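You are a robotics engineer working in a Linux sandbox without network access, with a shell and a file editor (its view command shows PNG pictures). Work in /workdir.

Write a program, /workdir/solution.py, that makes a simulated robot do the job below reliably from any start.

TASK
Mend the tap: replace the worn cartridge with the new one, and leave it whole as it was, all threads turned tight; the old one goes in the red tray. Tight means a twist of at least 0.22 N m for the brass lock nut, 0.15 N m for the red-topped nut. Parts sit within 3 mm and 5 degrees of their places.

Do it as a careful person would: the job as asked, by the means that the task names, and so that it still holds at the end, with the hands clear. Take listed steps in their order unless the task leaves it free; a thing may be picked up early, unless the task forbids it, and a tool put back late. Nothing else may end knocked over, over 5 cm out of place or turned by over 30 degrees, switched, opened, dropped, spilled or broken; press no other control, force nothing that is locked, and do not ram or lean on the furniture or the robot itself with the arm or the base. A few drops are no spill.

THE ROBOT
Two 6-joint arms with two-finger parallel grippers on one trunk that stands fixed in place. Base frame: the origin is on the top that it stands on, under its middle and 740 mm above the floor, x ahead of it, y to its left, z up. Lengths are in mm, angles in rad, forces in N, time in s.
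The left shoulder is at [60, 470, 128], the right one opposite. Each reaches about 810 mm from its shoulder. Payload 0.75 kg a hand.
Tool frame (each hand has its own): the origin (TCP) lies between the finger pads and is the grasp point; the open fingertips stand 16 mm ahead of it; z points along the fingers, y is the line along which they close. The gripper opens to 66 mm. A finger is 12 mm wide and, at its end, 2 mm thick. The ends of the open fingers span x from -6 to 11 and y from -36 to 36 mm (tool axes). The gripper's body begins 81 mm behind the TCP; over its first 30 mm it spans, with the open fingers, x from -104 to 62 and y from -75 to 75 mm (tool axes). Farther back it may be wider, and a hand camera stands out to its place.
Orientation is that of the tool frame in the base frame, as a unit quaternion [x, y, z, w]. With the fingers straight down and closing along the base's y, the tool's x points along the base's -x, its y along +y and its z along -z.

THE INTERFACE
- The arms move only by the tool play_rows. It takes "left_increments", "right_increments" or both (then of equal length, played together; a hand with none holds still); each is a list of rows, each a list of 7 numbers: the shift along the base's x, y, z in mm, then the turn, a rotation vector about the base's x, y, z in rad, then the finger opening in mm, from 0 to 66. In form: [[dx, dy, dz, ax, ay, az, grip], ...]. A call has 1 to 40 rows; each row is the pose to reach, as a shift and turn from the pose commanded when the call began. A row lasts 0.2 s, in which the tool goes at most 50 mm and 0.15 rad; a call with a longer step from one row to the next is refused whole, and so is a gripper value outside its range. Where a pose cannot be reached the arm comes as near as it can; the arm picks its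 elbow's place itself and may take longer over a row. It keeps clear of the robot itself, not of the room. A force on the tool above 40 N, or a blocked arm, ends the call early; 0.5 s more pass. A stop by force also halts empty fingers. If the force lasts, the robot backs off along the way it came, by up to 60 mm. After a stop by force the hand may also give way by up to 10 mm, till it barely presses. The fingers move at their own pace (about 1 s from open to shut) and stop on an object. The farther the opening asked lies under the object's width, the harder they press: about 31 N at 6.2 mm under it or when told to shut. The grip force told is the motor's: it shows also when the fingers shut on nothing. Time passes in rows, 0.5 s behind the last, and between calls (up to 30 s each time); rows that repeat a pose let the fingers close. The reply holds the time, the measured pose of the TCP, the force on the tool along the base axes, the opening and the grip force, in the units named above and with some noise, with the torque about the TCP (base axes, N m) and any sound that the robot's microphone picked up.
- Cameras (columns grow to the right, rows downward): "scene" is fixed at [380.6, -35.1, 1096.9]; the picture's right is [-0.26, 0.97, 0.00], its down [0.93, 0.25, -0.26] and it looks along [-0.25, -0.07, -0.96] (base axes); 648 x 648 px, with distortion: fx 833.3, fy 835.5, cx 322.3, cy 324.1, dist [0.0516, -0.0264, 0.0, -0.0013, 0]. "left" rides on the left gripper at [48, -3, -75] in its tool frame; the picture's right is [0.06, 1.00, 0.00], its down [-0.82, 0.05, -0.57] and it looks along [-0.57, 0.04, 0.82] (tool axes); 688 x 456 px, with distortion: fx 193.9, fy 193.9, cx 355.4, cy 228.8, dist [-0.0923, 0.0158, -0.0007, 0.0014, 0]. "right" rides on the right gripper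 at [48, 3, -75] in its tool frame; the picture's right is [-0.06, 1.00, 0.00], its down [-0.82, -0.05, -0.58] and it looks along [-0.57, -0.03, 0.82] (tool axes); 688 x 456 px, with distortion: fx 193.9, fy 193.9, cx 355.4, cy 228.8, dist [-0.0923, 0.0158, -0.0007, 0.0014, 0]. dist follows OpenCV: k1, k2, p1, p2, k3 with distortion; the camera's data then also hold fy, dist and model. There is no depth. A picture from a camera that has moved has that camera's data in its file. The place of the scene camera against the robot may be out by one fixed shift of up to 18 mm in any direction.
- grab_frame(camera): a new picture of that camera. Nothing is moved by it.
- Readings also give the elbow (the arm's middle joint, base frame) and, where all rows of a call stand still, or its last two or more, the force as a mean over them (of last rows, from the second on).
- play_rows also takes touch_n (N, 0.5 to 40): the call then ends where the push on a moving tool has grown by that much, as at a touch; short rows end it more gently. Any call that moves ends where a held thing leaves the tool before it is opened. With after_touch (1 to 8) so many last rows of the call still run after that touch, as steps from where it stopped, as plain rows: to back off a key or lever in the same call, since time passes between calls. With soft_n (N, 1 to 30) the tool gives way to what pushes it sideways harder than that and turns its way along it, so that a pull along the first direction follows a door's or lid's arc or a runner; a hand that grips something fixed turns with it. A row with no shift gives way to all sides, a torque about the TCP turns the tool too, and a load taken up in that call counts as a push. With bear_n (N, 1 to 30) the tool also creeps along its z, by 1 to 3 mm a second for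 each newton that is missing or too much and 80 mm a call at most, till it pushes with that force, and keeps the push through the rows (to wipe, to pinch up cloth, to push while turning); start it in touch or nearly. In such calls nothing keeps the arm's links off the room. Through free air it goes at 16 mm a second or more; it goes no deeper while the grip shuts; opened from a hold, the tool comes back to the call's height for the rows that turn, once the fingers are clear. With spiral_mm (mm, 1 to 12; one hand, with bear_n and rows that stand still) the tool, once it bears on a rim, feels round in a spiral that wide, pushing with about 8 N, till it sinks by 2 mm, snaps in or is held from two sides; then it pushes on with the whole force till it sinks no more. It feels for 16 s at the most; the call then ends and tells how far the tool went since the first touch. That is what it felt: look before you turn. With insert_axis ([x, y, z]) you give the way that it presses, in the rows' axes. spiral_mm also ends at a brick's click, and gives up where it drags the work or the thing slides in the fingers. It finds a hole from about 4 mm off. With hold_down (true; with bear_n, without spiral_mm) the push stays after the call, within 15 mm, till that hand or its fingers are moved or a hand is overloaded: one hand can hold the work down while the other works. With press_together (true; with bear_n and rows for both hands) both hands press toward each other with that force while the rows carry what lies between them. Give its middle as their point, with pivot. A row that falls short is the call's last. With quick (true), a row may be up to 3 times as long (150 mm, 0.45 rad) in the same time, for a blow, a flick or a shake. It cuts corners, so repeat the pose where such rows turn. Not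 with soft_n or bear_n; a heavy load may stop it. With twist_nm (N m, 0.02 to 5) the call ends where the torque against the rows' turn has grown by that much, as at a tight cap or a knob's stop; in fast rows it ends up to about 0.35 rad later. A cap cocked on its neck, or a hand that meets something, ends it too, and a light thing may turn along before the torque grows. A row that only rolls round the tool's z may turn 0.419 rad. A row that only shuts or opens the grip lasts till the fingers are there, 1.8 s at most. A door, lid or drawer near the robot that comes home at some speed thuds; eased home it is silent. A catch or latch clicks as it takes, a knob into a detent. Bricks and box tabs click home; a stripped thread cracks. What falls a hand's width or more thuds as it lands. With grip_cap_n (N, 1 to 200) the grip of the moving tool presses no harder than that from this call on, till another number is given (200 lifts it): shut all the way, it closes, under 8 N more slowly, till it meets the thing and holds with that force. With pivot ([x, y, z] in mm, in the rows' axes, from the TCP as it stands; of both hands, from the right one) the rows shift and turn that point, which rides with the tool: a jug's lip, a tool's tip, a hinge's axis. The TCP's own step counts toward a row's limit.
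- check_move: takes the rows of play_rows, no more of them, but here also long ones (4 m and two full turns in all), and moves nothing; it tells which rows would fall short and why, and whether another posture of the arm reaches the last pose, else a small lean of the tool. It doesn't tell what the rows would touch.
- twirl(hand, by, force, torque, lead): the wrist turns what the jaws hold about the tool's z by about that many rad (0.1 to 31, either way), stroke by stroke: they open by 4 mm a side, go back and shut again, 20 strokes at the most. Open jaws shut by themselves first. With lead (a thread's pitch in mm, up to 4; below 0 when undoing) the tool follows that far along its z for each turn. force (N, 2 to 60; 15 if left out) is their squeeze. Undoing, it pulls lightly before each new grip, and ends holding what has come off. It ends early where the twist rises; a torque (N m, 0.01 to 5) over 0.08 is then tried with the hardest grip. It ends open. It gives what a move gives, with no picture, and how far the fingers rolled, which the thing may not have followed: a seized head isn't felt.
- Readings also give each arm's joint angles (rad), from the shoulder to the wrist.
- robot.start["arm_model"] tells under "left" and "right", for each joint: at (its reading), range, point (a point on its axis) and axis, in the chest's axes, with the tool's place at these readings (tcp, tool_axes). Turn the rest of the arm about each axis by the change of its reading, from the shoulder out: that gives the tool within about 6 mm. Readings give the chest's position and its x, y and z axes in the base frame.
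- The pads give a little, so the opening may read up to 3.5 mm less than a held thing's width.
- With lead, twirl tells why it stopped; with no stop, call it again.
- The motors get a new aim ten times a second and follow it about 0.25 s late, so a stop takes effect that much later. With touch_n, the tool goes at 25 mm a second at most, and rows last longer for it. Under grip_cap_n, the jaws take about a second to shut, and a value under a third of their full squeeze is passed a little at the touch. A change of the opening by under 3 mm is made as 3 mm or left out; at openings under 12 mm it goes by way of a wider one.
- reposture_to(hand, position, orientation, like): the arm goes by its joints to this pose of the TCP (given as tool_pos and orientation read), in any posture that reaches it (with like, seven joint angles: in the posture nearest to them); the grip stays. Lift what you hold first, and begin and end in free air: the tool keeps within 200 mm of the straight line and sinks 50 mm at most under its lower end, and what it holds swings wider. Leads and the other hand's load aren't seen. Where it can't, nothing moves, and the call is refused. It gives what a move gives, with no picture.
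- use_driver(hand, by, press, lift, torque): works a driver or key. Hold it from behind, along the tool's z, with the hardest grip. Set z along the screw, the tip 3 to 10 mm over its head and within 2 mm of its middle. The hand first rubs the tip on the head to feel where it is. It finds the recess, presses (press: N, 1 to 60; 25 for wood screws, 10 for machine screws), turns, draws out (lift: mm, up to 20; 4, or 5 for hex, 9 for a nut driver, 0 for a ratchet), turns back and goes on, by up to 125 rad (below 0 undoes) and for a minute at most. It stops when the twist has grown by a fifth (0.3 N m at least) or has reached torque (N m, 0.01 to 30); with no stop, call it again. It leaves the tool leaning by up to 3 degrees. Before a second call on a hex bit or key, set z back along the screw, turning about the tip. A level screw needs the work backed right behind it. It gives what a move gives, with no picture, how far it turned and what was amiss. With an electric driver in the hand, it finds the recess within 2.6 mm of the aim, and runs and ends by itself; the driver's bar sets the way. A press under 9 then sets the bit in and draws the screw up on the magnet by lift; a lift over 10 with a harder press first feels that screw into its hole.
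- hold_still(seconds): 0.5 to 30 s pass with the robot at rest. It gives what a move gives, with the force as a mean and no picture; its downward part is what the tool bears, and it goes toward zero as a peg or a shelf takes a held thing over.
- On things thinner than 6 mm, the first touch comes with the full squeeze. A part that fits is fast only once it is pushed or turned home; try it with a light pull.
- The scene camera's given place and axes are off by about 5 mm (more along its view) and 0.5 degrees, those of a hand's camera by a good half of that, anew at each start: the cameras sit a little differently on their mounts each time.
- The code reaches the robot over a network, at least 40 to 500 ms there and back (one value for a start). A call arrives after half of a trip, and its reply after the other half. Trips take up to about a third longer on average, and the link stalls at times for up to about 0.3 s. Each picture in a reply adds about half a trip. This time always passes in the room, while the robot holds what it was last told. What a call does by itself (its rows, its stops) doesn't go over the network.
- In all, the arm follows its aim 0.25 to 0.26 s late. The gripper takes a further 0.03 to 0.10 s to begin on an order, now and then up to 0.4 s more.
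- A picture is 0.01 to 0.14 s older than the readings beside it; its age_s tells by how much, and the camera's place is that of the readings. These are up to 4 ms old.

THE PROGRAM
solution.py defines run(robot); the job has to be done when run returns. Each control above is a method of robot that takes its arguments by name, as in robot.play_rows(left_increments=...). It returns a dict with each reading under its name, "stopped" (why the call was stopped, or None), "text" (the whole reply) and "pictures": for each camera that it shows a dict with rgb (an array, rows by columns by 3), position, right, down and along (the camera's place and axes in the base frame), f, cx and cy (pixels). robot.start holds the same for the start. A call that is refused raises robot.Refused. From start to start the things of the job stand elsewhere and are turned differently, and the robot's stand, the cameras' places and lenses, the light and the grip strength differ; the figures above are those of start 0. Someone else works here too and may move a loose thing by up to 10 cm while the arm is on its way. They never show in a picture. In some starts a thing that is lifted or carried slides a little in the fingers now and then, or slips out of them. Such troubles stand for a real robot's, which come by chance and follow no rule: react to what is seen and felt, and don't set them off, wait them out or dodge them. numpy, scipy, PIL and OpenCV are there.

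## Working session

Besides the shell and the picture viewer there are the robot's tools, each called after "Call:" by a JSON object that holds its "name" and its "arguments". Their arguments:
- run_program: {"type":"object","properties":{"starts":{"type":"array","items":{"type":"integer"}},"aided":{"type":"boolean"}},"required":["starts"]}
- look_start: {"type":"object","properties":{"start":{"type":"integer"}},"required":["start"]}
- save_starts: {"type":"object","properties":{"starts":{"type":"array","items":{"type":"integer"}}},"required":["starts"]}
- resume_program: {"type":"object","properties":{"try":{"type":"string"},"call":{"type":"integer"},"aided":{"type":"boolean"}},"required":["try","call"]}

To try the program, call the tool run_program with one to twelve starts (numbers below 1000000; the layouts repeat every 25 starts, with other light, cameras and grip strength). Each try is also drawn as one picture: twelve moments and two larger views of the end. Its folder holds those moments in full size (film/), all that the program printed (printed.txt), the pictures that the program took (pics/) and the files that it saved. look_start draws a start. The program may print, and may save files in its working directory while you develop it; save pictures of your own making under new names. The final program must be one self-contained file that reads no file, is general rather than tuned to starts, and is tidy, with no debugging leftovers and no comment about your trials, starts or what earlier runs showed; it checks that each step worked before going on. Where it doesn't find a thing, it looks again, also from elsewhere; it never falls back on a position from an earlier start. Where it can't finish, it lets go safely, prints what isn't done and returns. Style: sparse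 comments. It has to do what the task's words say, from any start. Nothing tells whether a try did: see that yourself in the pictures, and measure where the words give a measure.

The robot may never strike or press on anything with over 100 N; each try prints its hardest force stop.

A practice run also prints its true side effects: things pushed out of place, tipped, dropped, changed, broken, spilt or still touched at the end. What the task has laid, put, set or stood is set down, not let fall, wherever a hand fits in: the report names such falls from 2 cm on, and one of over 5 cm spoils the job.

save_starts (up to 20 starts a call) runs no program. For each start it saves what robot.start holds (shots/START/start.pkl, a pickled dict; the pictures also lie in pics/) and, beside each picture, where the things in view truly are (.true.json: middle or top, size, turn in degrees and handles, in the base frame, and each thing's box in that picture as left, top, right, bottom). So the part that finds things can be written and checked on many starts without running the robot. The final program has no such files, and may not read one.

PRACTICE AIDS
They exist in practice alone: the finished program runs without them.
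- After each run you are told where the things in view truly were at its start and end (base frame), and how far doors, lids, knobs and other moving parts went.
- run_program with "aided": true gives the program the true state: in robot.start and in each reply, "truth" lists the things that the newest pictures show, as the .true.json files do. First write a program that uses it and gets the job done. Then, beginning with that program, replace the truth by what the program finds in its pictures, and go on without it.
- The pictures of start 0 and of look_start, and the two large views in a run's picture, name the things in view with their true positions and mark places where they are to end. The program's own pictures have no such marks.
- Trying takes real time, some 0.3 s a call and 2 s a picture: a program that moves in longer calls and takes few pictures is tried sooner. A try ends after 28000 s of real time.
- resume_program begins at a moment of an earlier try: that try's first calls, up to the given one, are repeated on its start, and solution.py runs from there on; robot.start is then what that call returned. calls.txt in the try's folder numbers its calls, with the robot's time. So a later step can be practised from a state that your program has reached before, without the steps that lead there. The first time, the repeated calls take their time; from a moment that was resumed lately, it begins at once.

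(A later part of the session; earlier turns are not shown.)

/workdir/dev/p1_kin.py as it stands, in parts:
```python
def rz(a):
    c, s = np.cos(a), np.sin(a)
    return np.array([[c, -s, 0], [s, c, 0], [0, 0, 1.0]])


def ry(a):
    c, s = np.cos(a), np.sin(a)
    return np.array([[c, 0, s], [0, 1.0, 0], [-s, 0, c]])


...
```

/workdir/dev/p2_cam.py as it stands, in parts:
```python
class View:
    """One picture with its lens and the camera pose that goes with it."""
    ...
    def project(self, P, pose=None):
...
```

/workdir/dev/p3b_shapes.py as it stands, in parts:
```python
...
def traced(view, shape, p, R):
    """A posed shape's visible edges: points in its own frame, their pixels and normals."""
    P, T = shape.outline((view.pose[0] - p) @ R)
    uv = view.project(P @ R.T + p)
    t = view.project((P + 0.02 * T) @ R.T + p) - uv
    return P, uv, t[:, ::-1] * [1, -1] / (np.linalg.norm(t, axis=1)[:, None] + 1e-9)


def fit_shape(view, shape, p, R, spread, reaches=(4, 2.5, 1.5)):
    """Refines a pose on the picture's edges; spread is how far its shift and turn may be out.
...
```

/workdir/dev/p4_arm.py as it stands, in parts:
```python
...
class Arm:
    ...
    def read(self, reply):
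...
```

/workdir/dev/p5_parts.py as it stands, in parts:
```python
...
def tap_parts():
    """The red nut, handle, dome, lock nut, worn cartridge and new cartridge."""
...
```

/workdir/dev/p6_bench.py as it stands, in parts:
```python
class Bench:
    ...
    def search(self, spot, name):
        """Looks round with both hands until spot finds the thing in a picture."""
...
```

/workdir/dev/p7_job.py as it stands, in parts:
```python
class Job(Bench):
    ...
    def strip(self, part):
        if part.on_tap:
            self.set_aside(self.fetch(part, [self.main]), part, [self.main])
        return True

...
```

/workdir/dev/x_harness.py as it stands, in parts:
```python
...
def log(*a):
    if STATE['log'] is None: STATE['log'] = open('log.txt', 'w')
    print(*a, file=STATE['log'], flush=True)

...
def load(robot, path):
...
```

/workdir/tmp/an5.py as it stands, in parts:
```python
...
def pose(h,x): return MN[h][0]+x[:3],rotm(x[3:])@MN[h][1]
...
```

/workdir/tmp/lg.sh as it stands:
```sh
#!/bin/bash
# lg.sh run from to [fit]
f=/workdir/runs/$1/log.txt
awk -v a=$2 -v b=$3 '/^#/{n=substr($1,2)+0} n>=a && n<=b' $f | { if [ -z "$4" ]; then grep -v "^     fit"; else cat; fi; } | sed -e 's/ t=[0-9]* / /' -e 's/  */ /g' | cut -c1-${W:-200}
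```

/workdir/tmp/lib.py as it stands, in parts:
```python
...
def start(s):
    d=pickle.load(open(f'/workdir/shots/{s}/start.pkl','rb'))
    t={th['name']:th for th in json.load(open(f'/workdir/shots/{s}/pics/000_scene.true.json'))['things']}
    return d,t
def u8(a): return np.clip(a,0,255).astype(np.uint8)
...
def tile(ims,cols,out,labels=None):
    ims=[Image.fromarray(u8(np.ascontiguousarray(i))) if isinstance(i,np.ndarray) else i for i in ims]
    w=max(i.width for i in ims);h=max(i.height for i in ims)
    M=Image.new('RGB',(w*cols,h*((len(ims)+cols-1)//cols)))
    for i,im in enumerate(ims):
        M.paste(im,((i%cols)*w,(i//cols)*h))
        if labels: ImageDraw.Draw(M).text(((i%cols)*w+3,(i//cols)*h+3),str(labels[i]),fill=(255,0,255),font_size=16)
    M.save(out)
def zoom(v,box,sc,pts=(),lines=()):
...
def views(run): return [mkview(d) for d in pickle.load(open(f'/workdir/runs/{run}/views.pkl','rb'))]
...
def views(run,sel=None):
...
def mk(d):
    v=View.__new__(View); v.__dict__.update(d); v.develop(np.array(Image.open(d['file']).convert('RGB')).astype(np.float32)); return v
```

```bash
cd /workdir; tmp/lg.sh 032_start104 284 305 fit | cut -c1-170;  tmp/lg.sh 032_start110 140 158 fit | cut -c1-170
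```

```text
#284 LOOK fit new cartridge put_on<fit<carry_out 
 fit see_in_hand<put_on<fit from [ 0. 0. -36.9] to [ 0.8 -0.2 -37.2] [ 0.1 -0. 0.8] 0.62
#285 r lower<put_on<fit p=[ -0.4 -0.3 150. ] tilt=[-0.1 -0. ] yaw=-0.02 open=30.6 gf=33 F=[ 1.7 10.7 2. ] Mz=0.08 dev=[ 7 -11 10 -3 -5 0] 
#286 r lower<put_on<fit p=[ -0.6 -0.6 144.9] tilt=[ 0. -0.2] yaw=-0.02 open=30.6 gf=33 F=[ 0.8 -0.7 2.2] Mz=-0.10 dev=[ 6 5 8 0 -5 -10] 
#287 r lower<put_on<fit p=[ -0.6 0.3 141.2] tilt=[0. 0.1] yaw=-0.02 open=30.6 gf=33 F=[-0.2 1.8 3.7] Mz=-0.06 dev=[ 6 8 7 1 -1 -9] 
#288 r lower<put_on<fit p=[ -0.8 0.2 136.6] tilt=[ 0. -0.] yaw=-0.02 open=30.6 gf=33 F=[0.1 3.1 3.7] Mz=-0.10 dev=[ 5 7 9 2 -4 -10] 
#289 r lower<put_on<fit p=[ -0.8 0.7 132. ] tilt=[0. 0.1] yaw=-0.02 open=30.6 gf=33 F=[1.1 2.2 3.5] Mz=-0.02 dev=[ 5 7 10 2 -2 -9] 
#290 r lower<put_on<fit p=[ -1.1 -0. 127.3] tilt=[ 0. -0.] yaw=-0.02 open=30.6 gf=33 F=[1.8 2. 3.4] Mz=-0.06 dev=[ 4 7 8 2 -2 -10] 
#291 r lower<put_on<fit p=[ -0.7 0.1 122.5] tilt=[ 0.2 -0. ] yaw=-0.01 open=30.6 gf=34 F=[-0.3 2.1 2.8] Mz=0.02 dev=[-7 7 8 4 -2 -7] 
#292 r lower<put_on<fit p=[ -0.4 -0.3 116.2] tilt=[ 0.2 -0. ] yaw=-0.01 open=30.6 gf=34 F=[0.1 0.8 3.2] Mz=0.00 dev=[-6 8 6 4 -1 -8] 
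#293 r lower<put_on<fit p=[ -0.6 -0.5 113.4] tilt=[0.2 0.1] yaw=-0.01 open=30.6 gf=33 F=[-0.4 3. 7.3] Mz=-0.02 dev=[-6 11 6 4 -3 -6] 
#294 r lower<put_on<fit p=[ -0.6 -0.4 113.4] tilt=[0.2 0.3] yaw=-0.01 open=30.6 gf=33 F=[ 0.6 4.8 14.1] Mz=0.04 dev=[ -6 17 12 4 -10 -6] 
#295 r slack<release<fit p=[ -0.2 -0.9 113.5] tilt=[0.4 0.2] yaw=-0.01 open=30.6 gf=33 F=[ 1.3 -0.2 -2.5] Mz=0.08 dev=[-1 -2 -2 4 -2 -2] 
#296 r fingers<release<fit p=[ -0.1 -0.3 113.6] tilt=[0.3 0.3] yaw=-0.01 open=46.4 gf=0 F=[ 0.8 3.1 -0.2] Mz=0.05 dev=[ 0 -3 0 2 -1 0] 
#297 r move<fit<carry_out p=[ -0.3 -0.5 190.5] tilt=[0.2 0.2] yaw=-0.01 open=46.4 gf=0 F=[-0.3 -1.2 -5.1] Mz=-0.09 dev=[ -1 -12 -12 0 3 -3] 
#298 LOOK fit new cartridge fit<carry_out<drive 
 fit see_on_tap<fit<carry_out from [ 0. 0. 76.] to [ 0.1 -0.2 77.2] [ 0. -0. -0.] 0.63
 fit see_on_tap<fit<carry_out from [ 0. 0. 80.] to [-0.7 -0.1 79.4] [ 0. -0. 0.] 0.64
 on tap new cartridge [-0.7 -0.1 79.4] yaw 0.00 share 0.64 like 0.83
#299 r slack<release<recover p=[ -0.3 0.6 191. ] tilt=[0.2 0.6] yaw=-0.01 open=46.4 gf=0 F=[1.1 9.3 3.7] Mz=0.02 dev=[ 0 -2 0 -1 4 0] 
#300 r fingers<release<recover p=[ -0.3 0.6 190.9] tilt=[0.2 0.6] yaw=-0.01 open=46.4 gf=0 F=[ 0.9 10.1 4.2] Mz=0.04 dev=[ 0 -2 0 -1 5 0] 
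#301 r move<rise<recover p=[ -0.5 0.4 194.9] tilt=[0.2 0.6] yaw=-0.01 open=46.4 gf=0 F=[ -1.1 -11.8 -5.2] Mz=0.01 dev=[ 0 6 -10 -1 2 -1] 
#302 r move<travel<look_from p=[ -0.5 -0. 194.3] tilt=[ 0.2 -0.2] yaw=-0.02 open=65.5 gf=0 F=[ -1.8 -13.7 -5.1] Mz=0.11 dev=[-6 6 -8 3 0 4] 
#303 LOOK fit new cartridge look_from<recover<carry_out 
 fit see_on_tap<recover<carry_out from [ 0. 0. 76.] to [ 0.6 -0.3 76.7] [-0. -0. 0.] 0.70
 fit see_on_tap<recover<carry_out from [ 0. 0. 80.] to [-0.3 -0.2 79.2] [-0. -0. 0.] 0.67
 fit see_on_tap<recover<carry_out from [ 0. 0. 84.] to [-1.2 -0.1 81.6] [-0. -0. 0.] 0.70
 on tap new cartridge [ 0.6 -0.3 76.7] yaw 0.00 share 0.70 like 0.83
#304 r move<travel<take_off p=[ 0.5 0.9 192.2] tilt=[0. 0.1] yaw=-0.01 open=46.4 gf=0 F=[ 0.6 12.4 2.8] Mz=-0.10 dev=[ -5 -13 4 1 3 -5] 
#305 r move<travel<take_off p=[ 0.6 0.1 142.4] tilt=[0. 0.2] yaw=-0.02 open=46.4 gf=0 F=[1.1 1.5 3.7] Mz=0.10 dev=[ 7 9 8 0 -1 2] 
#140 r lower<set_down<set_aside p=[ -49. -180.6 38.7] tilt=[-0.2 -0.4] yaw=-0.01 open=56.0 gf=33 F=[-1.2 2.3 2.9] Mz=-0.11 dev=[ 1 1 7 -2 -3 1] 
#141 r lower<set_down<set_aside p=[ -50. -180.3 35.6] tilt=[-0.3 -0.2] yaw=-0.01 open=56.0 gf=33 F=[1. 1.1 3.4] Mz=0.08 dev=[ 9 5 6 -7 -2 12] 
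#142 r lower<set_down<set_aside p=[ -50.2 -179.7 31.2] tilt=[-0.2 -0.3] yaw=-0.01 open=56.0 gf=33 F=[1. 0.8 3.2] Mz=0.07 dev=[ 8 2 9 -7 -4 10] 
#143 r lower<set_down<set_aside p=[ -50.3 -180.1 29.8] tilt=[-0.1 -0.2] yaw=-0.01 open=56.0 gf=33 F=[ 2.6 -0.8 16. ] Mz=0.05 dev=[ 6 11 10 -4 -13 6] 
#144 r lower<set_down<set_aside p=[ -50.1 -180. 26. ] tilt=[-0.1 -0.3] yaw=-0.01 open=56.0 gf=33 F=[ 1.4 -4.3 20.1] Mz=0.07 dev=[ 7 11 12 -4 -16 6] 
#145 r lower<set_down<set_aside p=[ -50. -179.9 22.4] tilt=[-0.1 -0.3] yaw=-0.01 open=56.0 gf=33 F=[ 1.7 -4.3 20.1] Mz=0.05 dev=[ 7 12 13 -3 -18 6] 
#146 r lower<set_down<set_aside p=[ -49.9 -179.8 19.3] tilt=[-0.1 -0.1] yaw=-0.01 open=56.0 gf=33 F=[-0.2 -2.4 20.3] Mz=-0.01 dev=[ 7 17 12 -3 -18 6] 
#147 r slack<set_down<set_aside p=[ -49.9 -180.6 19.5] tilt=[-0.1 -0.2] yaw=-0.00 open=56.0 gf=34 F=[-0.2 -0.3 -1. ] Mz=-0.05 dev=[ 0 -1 -2 0 -3 2] 
#148 r slack<release<set_down p=[ -49.9 -180.5 19.5] tilt=[-0.1 -0.2] yaw=-0.00 open=56.0 gf=33 F=[ 0. 2.9 -2. ] Mz=0.02 dev=[ 0 -3 -1 0 0 0] 
#149 r fingers<release<set_down p=[ -49.9 -180.5 19.6] tilt=[-0.1 -0.2] yaw=-0.00 open=65.8 gf=0 F=[-0. 2. -1.5] Mz=-0.04 dev=[ 0 -2 -1 0 0 0] 
#150 r move<set_down<set_aside p=[ -51.5 -180.2 123.1] tilt=[-0.2 0.1] yaw=0.00 open=65.8 gf=0 F=[-1.1 -0.6 -5.3] Mz=-0.13 dev=[-1 -8 -8 -3 1 2] 
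#151 LOOK strip dome cover set_down<set_aside<strip 
 fit see<set_down<set_aside from [ -47.5 -180. -10.3] to [ -46.7 -180.9 -10.3] [-0. -0. 0.] 0.38
 fit see<set_down<set_aside from [ -32.4 -200.6 -10.3] to [ -33.3 -197.9 -10.3] [-0. -0. -0.] 0.09
 fit see<set_down<set_aside from [ -68.7 -197.4 -10.3] to [ -67.4 -196.2 -10.3] [-0. 0. -0.] 0.11
#152 r slack<release<recover p=[ -51.4 -180.2 123.5] tilt=[-0.4 0.1] yaw=-0.00 open=65.8 gf=0 F=[-0.1 1.7 -1.3] Mz=0.03 dev=[ 2 -2 0 -2 -1 1] 
#153 r fingers<release<recover p=[ -51.4 -180.2 123.6] tilt=[-0.2 0.1] yaw=-0.00 open=65.8 gf=0 F=[-0. 1. -1.4] Mz=-0.02 dev=[ 0 -2 0 0 -2 -2] 
#154 r move<rise<recover p=[ -52.4 -182.2 196.5] tilt=[-0.3 0.4] yaw=0.00 open=65.8 gf=0 F=[ 0.8 -0.6 -5.2] Mz=0.10 dev=[ 0 -4 -11 -1 0 6] 
#155 r move<travel<look_from p=[ 1.7 0.1 195.6] tilt=[-0.1 -0.2] yaw=-0.01 open=65.8 gf=0 F=[ -2.6 -10.5 -4.1] Mz=-0.12 dev=[-4 5 -8 -2 1 -6] 
#156 LOOK strip dome cover look_from<recover<carry_out 
 fit see_on_tap<recover<carry_out from [ 0.3 0.2 79. ] to [-1.2 -0.2 78. ] [ 0. -0. 0.] 0.36
 fit see_on_tap<recover<carry_out from [ 0.3 0.2 83. ] to [-0.2 -1.2 82.3] [ 0. -0. 0.] 0.29
 fit see_on_tap<recover<carry_out from [ 0.3 0.2 87. ] to [-0.2 -1.1 86.6] [-0. 0. 0.] 0.29
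 on tap dome cover [-1.2 -0.2 78. ] yaw 0.00 share 0.36 like 0.63
#157 r move<travel<look_from p=[ 1.1 0.5 199.1] tilt=[ 0.2 -0.1] yaw=-0.01 open=65.8 gf=0 F=[ 0.7 -1.9 -4.7] Mz=0.14 dev=[ 4 -12 -9 2 2 4] 
#158 r move<travel<look_from p=[ -52.2 -181. 202.8] tilt=[-0.1 0.6] yaw=-0.00 open=65.8 gf=0 F=[1.3 6.3 2.9] Mz=0.17 dev=[ 6 -7 10 0 2 8] 
```

```bash
cd /workdir; cat > tmp/d3.py <<'EOF'
import glob,re,numpy as np,collections
W=collections.defaultdict(list)
for f in sorted(glob.glob('runs/0[23][0-9]*/log.txt')):
    if f<'runs/028': continue
    L=[];step=''
    for l in open(f):
        if l.startswith('===='): step=l.strip()[5:]
        if l.startswith('#') and 'F=[' in l:
            g=lambda k:np.array(re.search(k+r'=\[([^\]]*)\]',l).group(1).split(),float)
            L.append((l.split()[3],g(' p'),g(' F'),float(re.search(r'open=([-0-9.]*)',l).group(1)),step,l.split()[0]))
    for a,b in zip(L,L[1:]):
        if a[0].startswith('lower<') and b[0]==a[0] and a[2][2]>9 and 'set_down' not in a[0] and 'press' not in a[0]: print(f[5:-8],a[5],a[4],a[0],a[1],a[2],'->',b[1][2],b[2][2])
    for a in L:
        if a[0].startswith('fingers<grip'): W[' '.join(a[4].split()[2:])].append(a[3])
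for k,v in W.items():
    v=np.array(v); v=v[v>3]; print(k,len(v),np.percentile(v,[0,1,10,50,90,99,100]).round(1))
EOF
python3 tmp/d3.py | tail -40
```

```text
030_start19 #453 9 fit red-topped nut lower<put_on<fit [ -0.7   0.8 177.2] [ 0.2  2.7 11.5] -> 177.2 18.0
030_start21 #300 5 fit new cartridge lower<put_on<fit [ -1.9  -0.5 114.6] [-0.7  0.3 11.2] -> 114.5 16.7
030_start21 #462 8 fit cross handle lower<put_on<fit [  1.2  -1.6 150.9] [ 0.8  3.7 12. ] -> 150.9 14.5
030_start21 #487 9 fit red-topped nut lower<put_on<fit [  0.4  -0.5 175.2] [ 0.   2.8 12.5] -> 175.1 15.9
030_start24 #295 5 fit new cartridge lower<put_on<fit [ -0.5  -0.4 115.1] [-1.2  1.6  9.4] -> 115.0 17.3
030_start24 #462 9 fit red-topped nut lower<put_on<fit [  0.3  -0.3 182.7] [-0.6  0.   9.3] -> 176.5 3.9
030_start3 #298 5 fit new cartridge lower<put_on<fit [ -0.6  -0.7 111.3] [0.8 4.6 9.7] -> 111.2 15.0
030_start3 #328 6 fit lock nut lower<put_on<fit [ -0.   -1.1 108.9] [-0.2  1.5 10.6] -> 108.8 14.7
030_start3 #495 9 fit red-topped nut lower<put_on<fit [  1.2  -0.8 175.1] [-0.2  7.9 10.8] -> 175.0 12.8
030_start5 #297 5 fit new cartridge lower<put_on<fit [ -0.8   0.3 114. ] [ 0.5  0.9 11.4] -> 114.0 14.4
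030_start5 #327 6 fit lock nut lower<put_on<fit [ -0.6  -0.4 108.2] [-0.5  1.8 14.1] -> 108.0 16.0
030_start5 #448 8 fit cross handle lower<put_on<fit [  1.3   1.5 149.3] [ 0.7  3.9 11.5] -> 149.3 15.8
030_start8 #338 6 fit lock nut lower<put_on<fit [5.000e-01 1.000e-01 1.049e+02] [ 1.5  1.1 12.2] -> 104.8 14.7
030_start8 #483 9 fit red-topped nut lower<put_on<fit [  0.5   0.4 176.3] [-1.   4.6 10.4] -> 176.3 12.7
031_start22 #312 5 fit new cartridge lower<put_on<fit [  0.7   0.2 116. ] [ 0.5  3.6 10.9] -> 116.0 13.5
032_start100 #381 5 fit new cartridge lower<put_on<fit [  0.4   0.6 113.1] [-0.3  4.3  9.1] -> 113.0 15.0
032_start100 #430 6 fit lock nut lower<put_on<fit [  0.5   0.6 113.8] [ 2.2  2.6 11.1] -> 113.7 15.6
032_start100 #555 8 fit cross handle lower<put_on<fit [  0.9  -0.3 150.8] [ 1.3  3.  11.8] -> 150.8 13.9
032_start107 #302 5 fit new cartridge lower<put_on<fit [ -0.9   0.  126.3] [0.2 1.8 9.3] -> 120.8 3.8
032_start107 #335 6 fit lock nut lower<put_on<fit [  0.8  -1.2 109.8] [ 0.9  2.8 12.6] -> 109.6 14.8
032_start109 #273 5 fit new cartridge lower<put_on<fit [ -2.2  -0.4 113.8] [0.1 4.1 9.8] -> 113.8 13.9
032_start109 #303 6 fit lock nut lower<put_on<fit [1.000e+00 1.000e-01 1.118e+02] [0.5 7.2 9.8] -> 111.6 11.9
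032_start110 #408 7 fit dome cover lower<put_on<fit [  0.4   0.5 107.7] [-0.5  2.9 11.9] -> 107.6 16.1
032_start110 #447 8 fit cross handle lower<put_on<fit [  0.9   0.5 150.6] [-1.5  3.4 10.3] -> 150.6 13.9
032_start111 #365 6 fit lock nut lower<put_on<fit [ -0.6   0.8 113.1] [ 0.2  6.1 10.9] -> 113.1 11.3
032_start112 #320 6 fit lock nut lower<put_on<fit [ -0.6  -0.2 132.9] [ 0.9  5.1 10.5] -> 132.7 14.2
032_start112 #353 6 fit lock nut lower<put_on<fit [ -1.6  -1.4 131.3] [ 2.7  6.4 10. ] -> 131.1 15.1
032_start113 #315 6 fit lock nut lower<put_on<fit [ -0.    0.5 111.9] [ 1.  -3.4 11.9] -> 111.8 11.9
032_start113 #442 8 fit cross handle lower<put_on<fit [  1.3   1.6 150.2] [ 0.8 -4.4  9.7] -> 150.2 15.4
032_start114 #314 5 fit new cartridge lower<put_on<fit [ -0.9   0.5 112.7] [ 0.6  6.4 11.3] -> 112.7 14.4
032_start120 #315 6 fit lock nut lower<put_on<fit [  1.   -0.3 110.2] [ 1.4 -5.3  9.1] -> 110.2 14.6
032_start122 #304 6 fit lock nut lower<put_on<fit [  2.2  -0.6 112.5] [-0.3 -2.7 10.2] -> 112.5 15.5
032_start122 #487 8 fit cross handle lower<put_on<fit [  3.8  -3.  185.5] [ 0.8 -6.8 11.1] -> 185.5 14.9
032_start122 #497 8 fit cross handle lower<put_on<fit [ -4.1   1.  176. ] [-0.4 -7.3 10.4] -> 175.4 17.0
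red-topped nut 617 [23.  23.  23.2 23.5 23.8 24.  24. ]
cross handle 78 [33.1 33.1 33.1 33.2 33.3 34.1 36.5]
dome cover 78 [54.1 54.1 55.4 55.9 56.  56.  56. ]
lock nut 6969 [45.4 45.4 45.4 45.6 46.  47.  47.2]
worn cartridge 61 [30.4 30.4 30.4 30.6 30.7 30.8 30.8]
new cartridge 47 [30.2 30.2 30.3 30.5 30.7 30.8 30.8]
```

```bash
cd /workdir; cat tmp/c5.py; ls tmp/*.py | tr '\n' ' '; cat > tmp/d4.py <<'EOF'
exec(open('/workdir/tmp/lib.py').read())
S=pickle.load(open('tmp/set2.pkl','rb')); print(len(S), S[0].keys())
import collections
seen=collections.OrderedDict()
for d in S:
    for k,(c,yaw,tilt) in d['tr'].items():
        if tilt>3 and c[2]<60:
            seen.setdefault((d['file'].split('/')[-3],k,tuple(np.round(np.array(c)/8).astype(int)),int(tilt)),[]).append((d,c,yaw))
for key,v in seen.items():
    print(key[0],key[1],key[3],np.round(v[0][1]),round(v[0][2]),len(v),'near',sum(np.linalg.norm(d['pose'][0]-c)<260 for d,c,_ in v))
d=pickle.load(open('/workdir/shots/0/start.pkl','rb')); print(np.array(d['arm_model']['right']['range']))
EOF
python3 tmp/d4.py
```

```text
exec(open('/workdir/tmp/lib.py').read())
S=pickle.load(open('/workdir/tmp/set2.pkl','rb'))
best={}
for d in S:
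    for k,(c,yaw,tilt) in d['tr'].items():
        if tilt>8 and c[2]<60:
            v=View.__new__(View); v.__dict__.update(d); uv=v.project(c)
            if not(60<uv[0]<628 and 50<uv[1]<400): continue
            dist=np.linalg.norm(c-d['pose'][0])+0.3*np.linalg.norm(uv-[355,150])
            key=(k,tilt,d['run'])
            if key not in best or dist<best[key][0]: best[key]=(dist,d,c)
ims=[];lab=[]
for key in sorted(best):
    _,d,c=best[key]; v=mk(d); uv=v.project(c); h=194*52/np.linalg.norm(c-v.pose[0])
    ims.append(zoom(v,(uv[0]-h,uv[1]-h,uv[0]+h,uv[1]+h),125/h)); lab.append('%s %d %s'%(key[0],key[1],key[2][1:]))
tile(ims,6,'tmp/a.png',lab)
tmp/a1.py tmp/a2.py tmp/a3.py tmp/a4.py tmp/a5.py tmp/a6.py tmp/a7.py tmp/an1.py tmp/an10.py tmp/an2.py tmp/an3.py tmp/an4.py tmp/an5.py tmp/an6.py tmp/an7.py tmp/an8.py tmp/an9.py tmp/b1.py tmp/b2.py tmp/b3.py tmp/b4.py tmp/b5.py tmp/b6.py tmp/b7.py tmp/b8.py tmp/b9.py tmp/ba1.py tmp/c1.py tmp/c2.py tmp/c3.py tmp/c4.py tmp/c5.py tmp/col.py tmp/d1.py tmp/d2.py tmp/d3.py tmp/e1.py tmp/e2.py tmp/ed.py tmp/ed1.py tmp/fit1.py tmp/h1.py tmp/lay.py tmp/lib.py tmp/ls.py tmp/m1.py tmp/m2.py tmp/mkset.py tmp/mkset2.py tmp/mont.py tmp/multi.py tmp/show.py tmp/tile.py tmp/z.py 906 dict_keys(['pose', 'f', 'c', 'dist', 'q', 'opening', 'call', 'hand', 'label', 'cal', 'truth', 'file', 'tr', 'run', 'step', 'part', 'where'])
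030_start13 1 180 [ -3. 172.  14.] 163 21 near 5
031_start0 2 90 [ -33. -101.   29.] -150 21 near 3
031_start0 3 180 [  82. -156.   15.] 80 19 near 1
031_start0 2 90 [-27. -97.  28.] -149 14 near 0
031_start0 5 90 [  44. -132.   16.] 16 14 near 0
031_start10 2 180 [-251. -227.   20.] 163 18 near 1
031_start11 3 90 [-180. -203.   24.] -93 9 near 0
031_start12 1 47 [-91. -59.  18.] -92 5 near 3
031_start12 2 180 [ -65. -284.   20.] -88 19 near 0
031_start12 1 47 [-92. -61.  18.] -91 15 near 1
031_start12 4 90 [-127.  -43.   16.] -48 11 near 1
031_start14 3 90 [-103. -329.   24.] -67 27 near 0
031_start14 5 90 [131. 160.  16.] 134 14 near 0
031_start15 2 180 [  91. -218.   20.] -88 70 near 10
031_start15 5 90 [  -2. -258.   16.] 63 49 near 7
031_start16 2 90 [-103. -100.   29.] -27 15 near 2
031_start16 2 90 [-127.  -81.   28.] -120 16 near 8
031_start22 3 90 [176. 257.  24.] 160 23 near 0
031_start22 4 90 [ 62. 237.  20.] 71 16 near 1
031_start4 4 90 [-182.   69.   16.] 143 11 near 0
031_start6 3 180 [189. 164.  15.] -4 16 near 0
031_start7 1 180 [-162. -138.   14.] 134 29 near 1
031_start7 2 180 [  39. -241.   20.] -93 23 near 0
031_start9 4 16 [26. 84. 46.] 41 28 near 3
031_start9 5 90 [  71. -253.   16.] 13 14 near 0
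[[-3.05  3.05]
 [-1.82  1.22]
 [ 0.    0.  ]
 [ 0.03  3.11]
 [-3.05  3.05]
 [-1.83  2.2 ]
 [-3.05  3.05]]
```

```bash
cd /workdir; grep -l "red-topped nut was not found" runs/031*/printed.txt; cat > tmp/d5.py <<'EOF'
exec(open('/workdir/tmp/lib.py').read())
ims=[];lab=[]
for f in sorted(glob.glob('runs/031*/printed.txt')):
    if 'red-topped nut was not found' not in open(f).read(): continue
    run=f.split('/')[1]
    vs=views(run,lambda d:d['label'].startswith('strip red') and ('recover' in d['label']))
    for v in vs[:3]:
        ims.append(u8(v.rgb)); lab.append('%s %d'%(run[4:],v.call))
tile(ims,3,'tmp/a.png',lab)
EOF
python3 tmp/d5.py
```

```text
runs/031_start0/printed.txt
runs/031_start10/printed.txt
runs/031_start4/printed.txt
```

View /workdir/tmp/a.png

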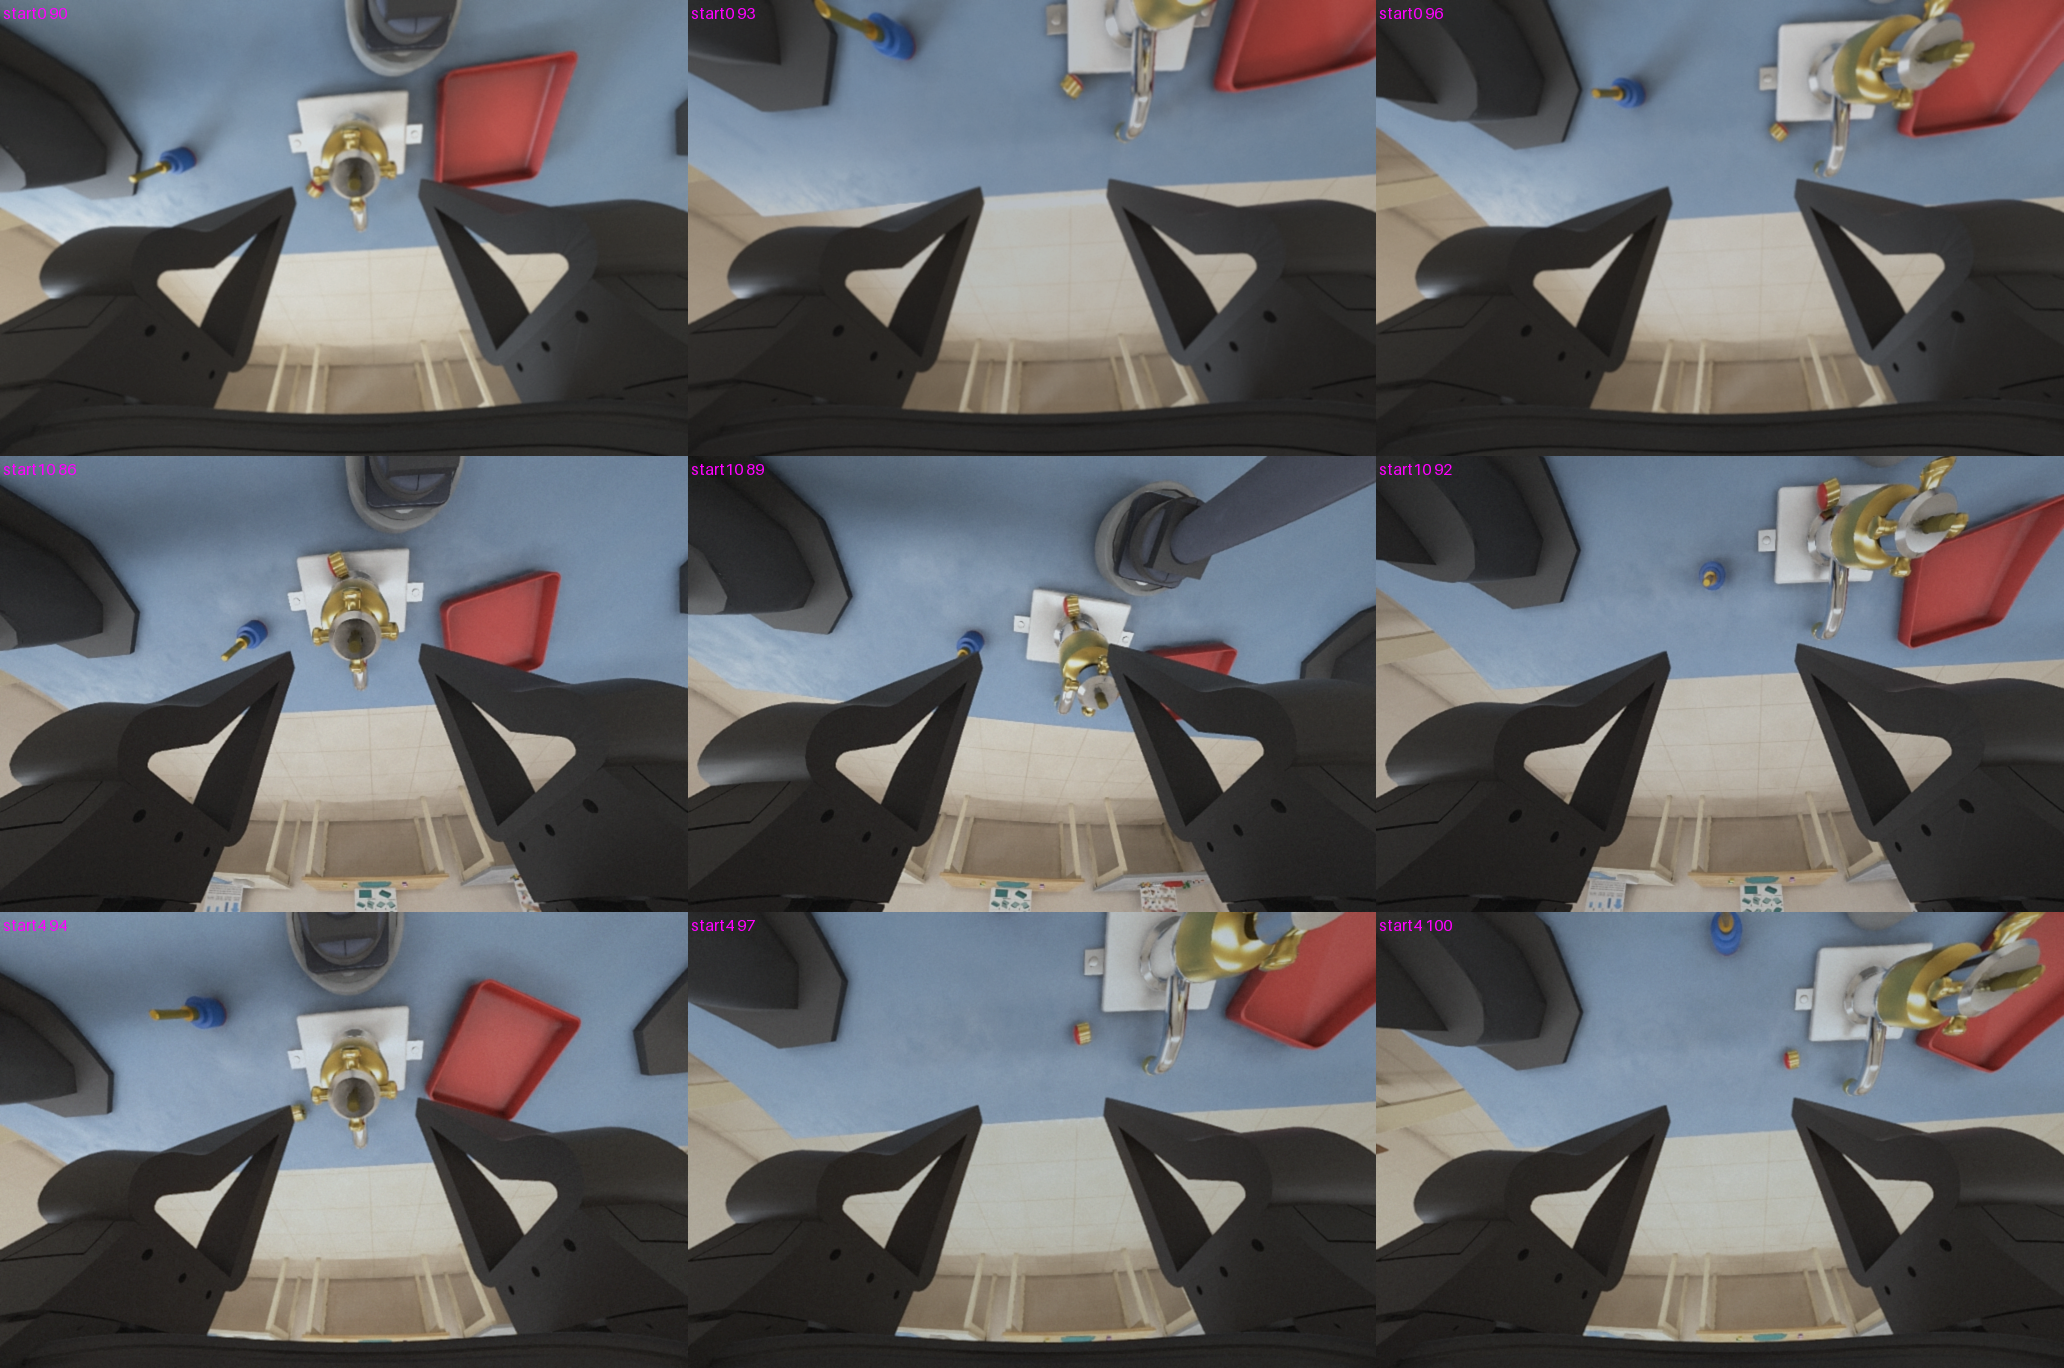

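```bash
cd /workdir; cat > tmp/d6.py <<'EOF'
exec(open('/workdir/tmp/lib.py').read())
S=pickle.load(open('/workdir/tmp/set2.pkl','rb'))
parts=tap_parts()
ims=[];lab=[]
def pick(k,tilt,n):
    L=[]
    for d in S:
        if k in d['tr'] and d['tr'][k][2]==tilt:
            c=d['tr'][k][0]; v=View.__new__(View); v.__dict__.update(d); uv=v.project(c)
            if 60<uv[0]<628 and 50<uv[1]<300: L.append((np.linalg.norm(c-d['pose'][0]),len(L),d))
    return [d for *_,d in sorted(L)[:n]]
for k,tilt,n in ((1,180,4),(2,180,2),(3,180,2)):
    for d in pick(k,tilt,n):
        v=mk(d); c,yaw,_=d['tr'][k]; part=parts[k]; h=part.shape.height
        best=max((fit_shape(v,part.shape,np.r_[c[:2],h],rz(t)@ry(np.pi),[4,4,.3,1e-3,1e-3,.15],(7,5,3,1.5)) for t in np.arange(0,1.57,.2)),key=lambda f:f[2])
        P,uv,nn=traced(v,part.shape,*best[:2]); u=v.project(np.r_[best[0][:2],h/2]); w=194*40/np.linalg.norm(c-v.pose[0])
        ims.append(zoom(v,(u[0]-w,u[1]-w,u[0]+w,u[1]+w),225/w,[(uv,'red')])); lab.append('%d %.2f %s'%(k,best[2],d['run']))
tile(ims,4,'tmp/a.png',lab)
EOF
python3 tmp/d6.py
```

```text
(no output)
```

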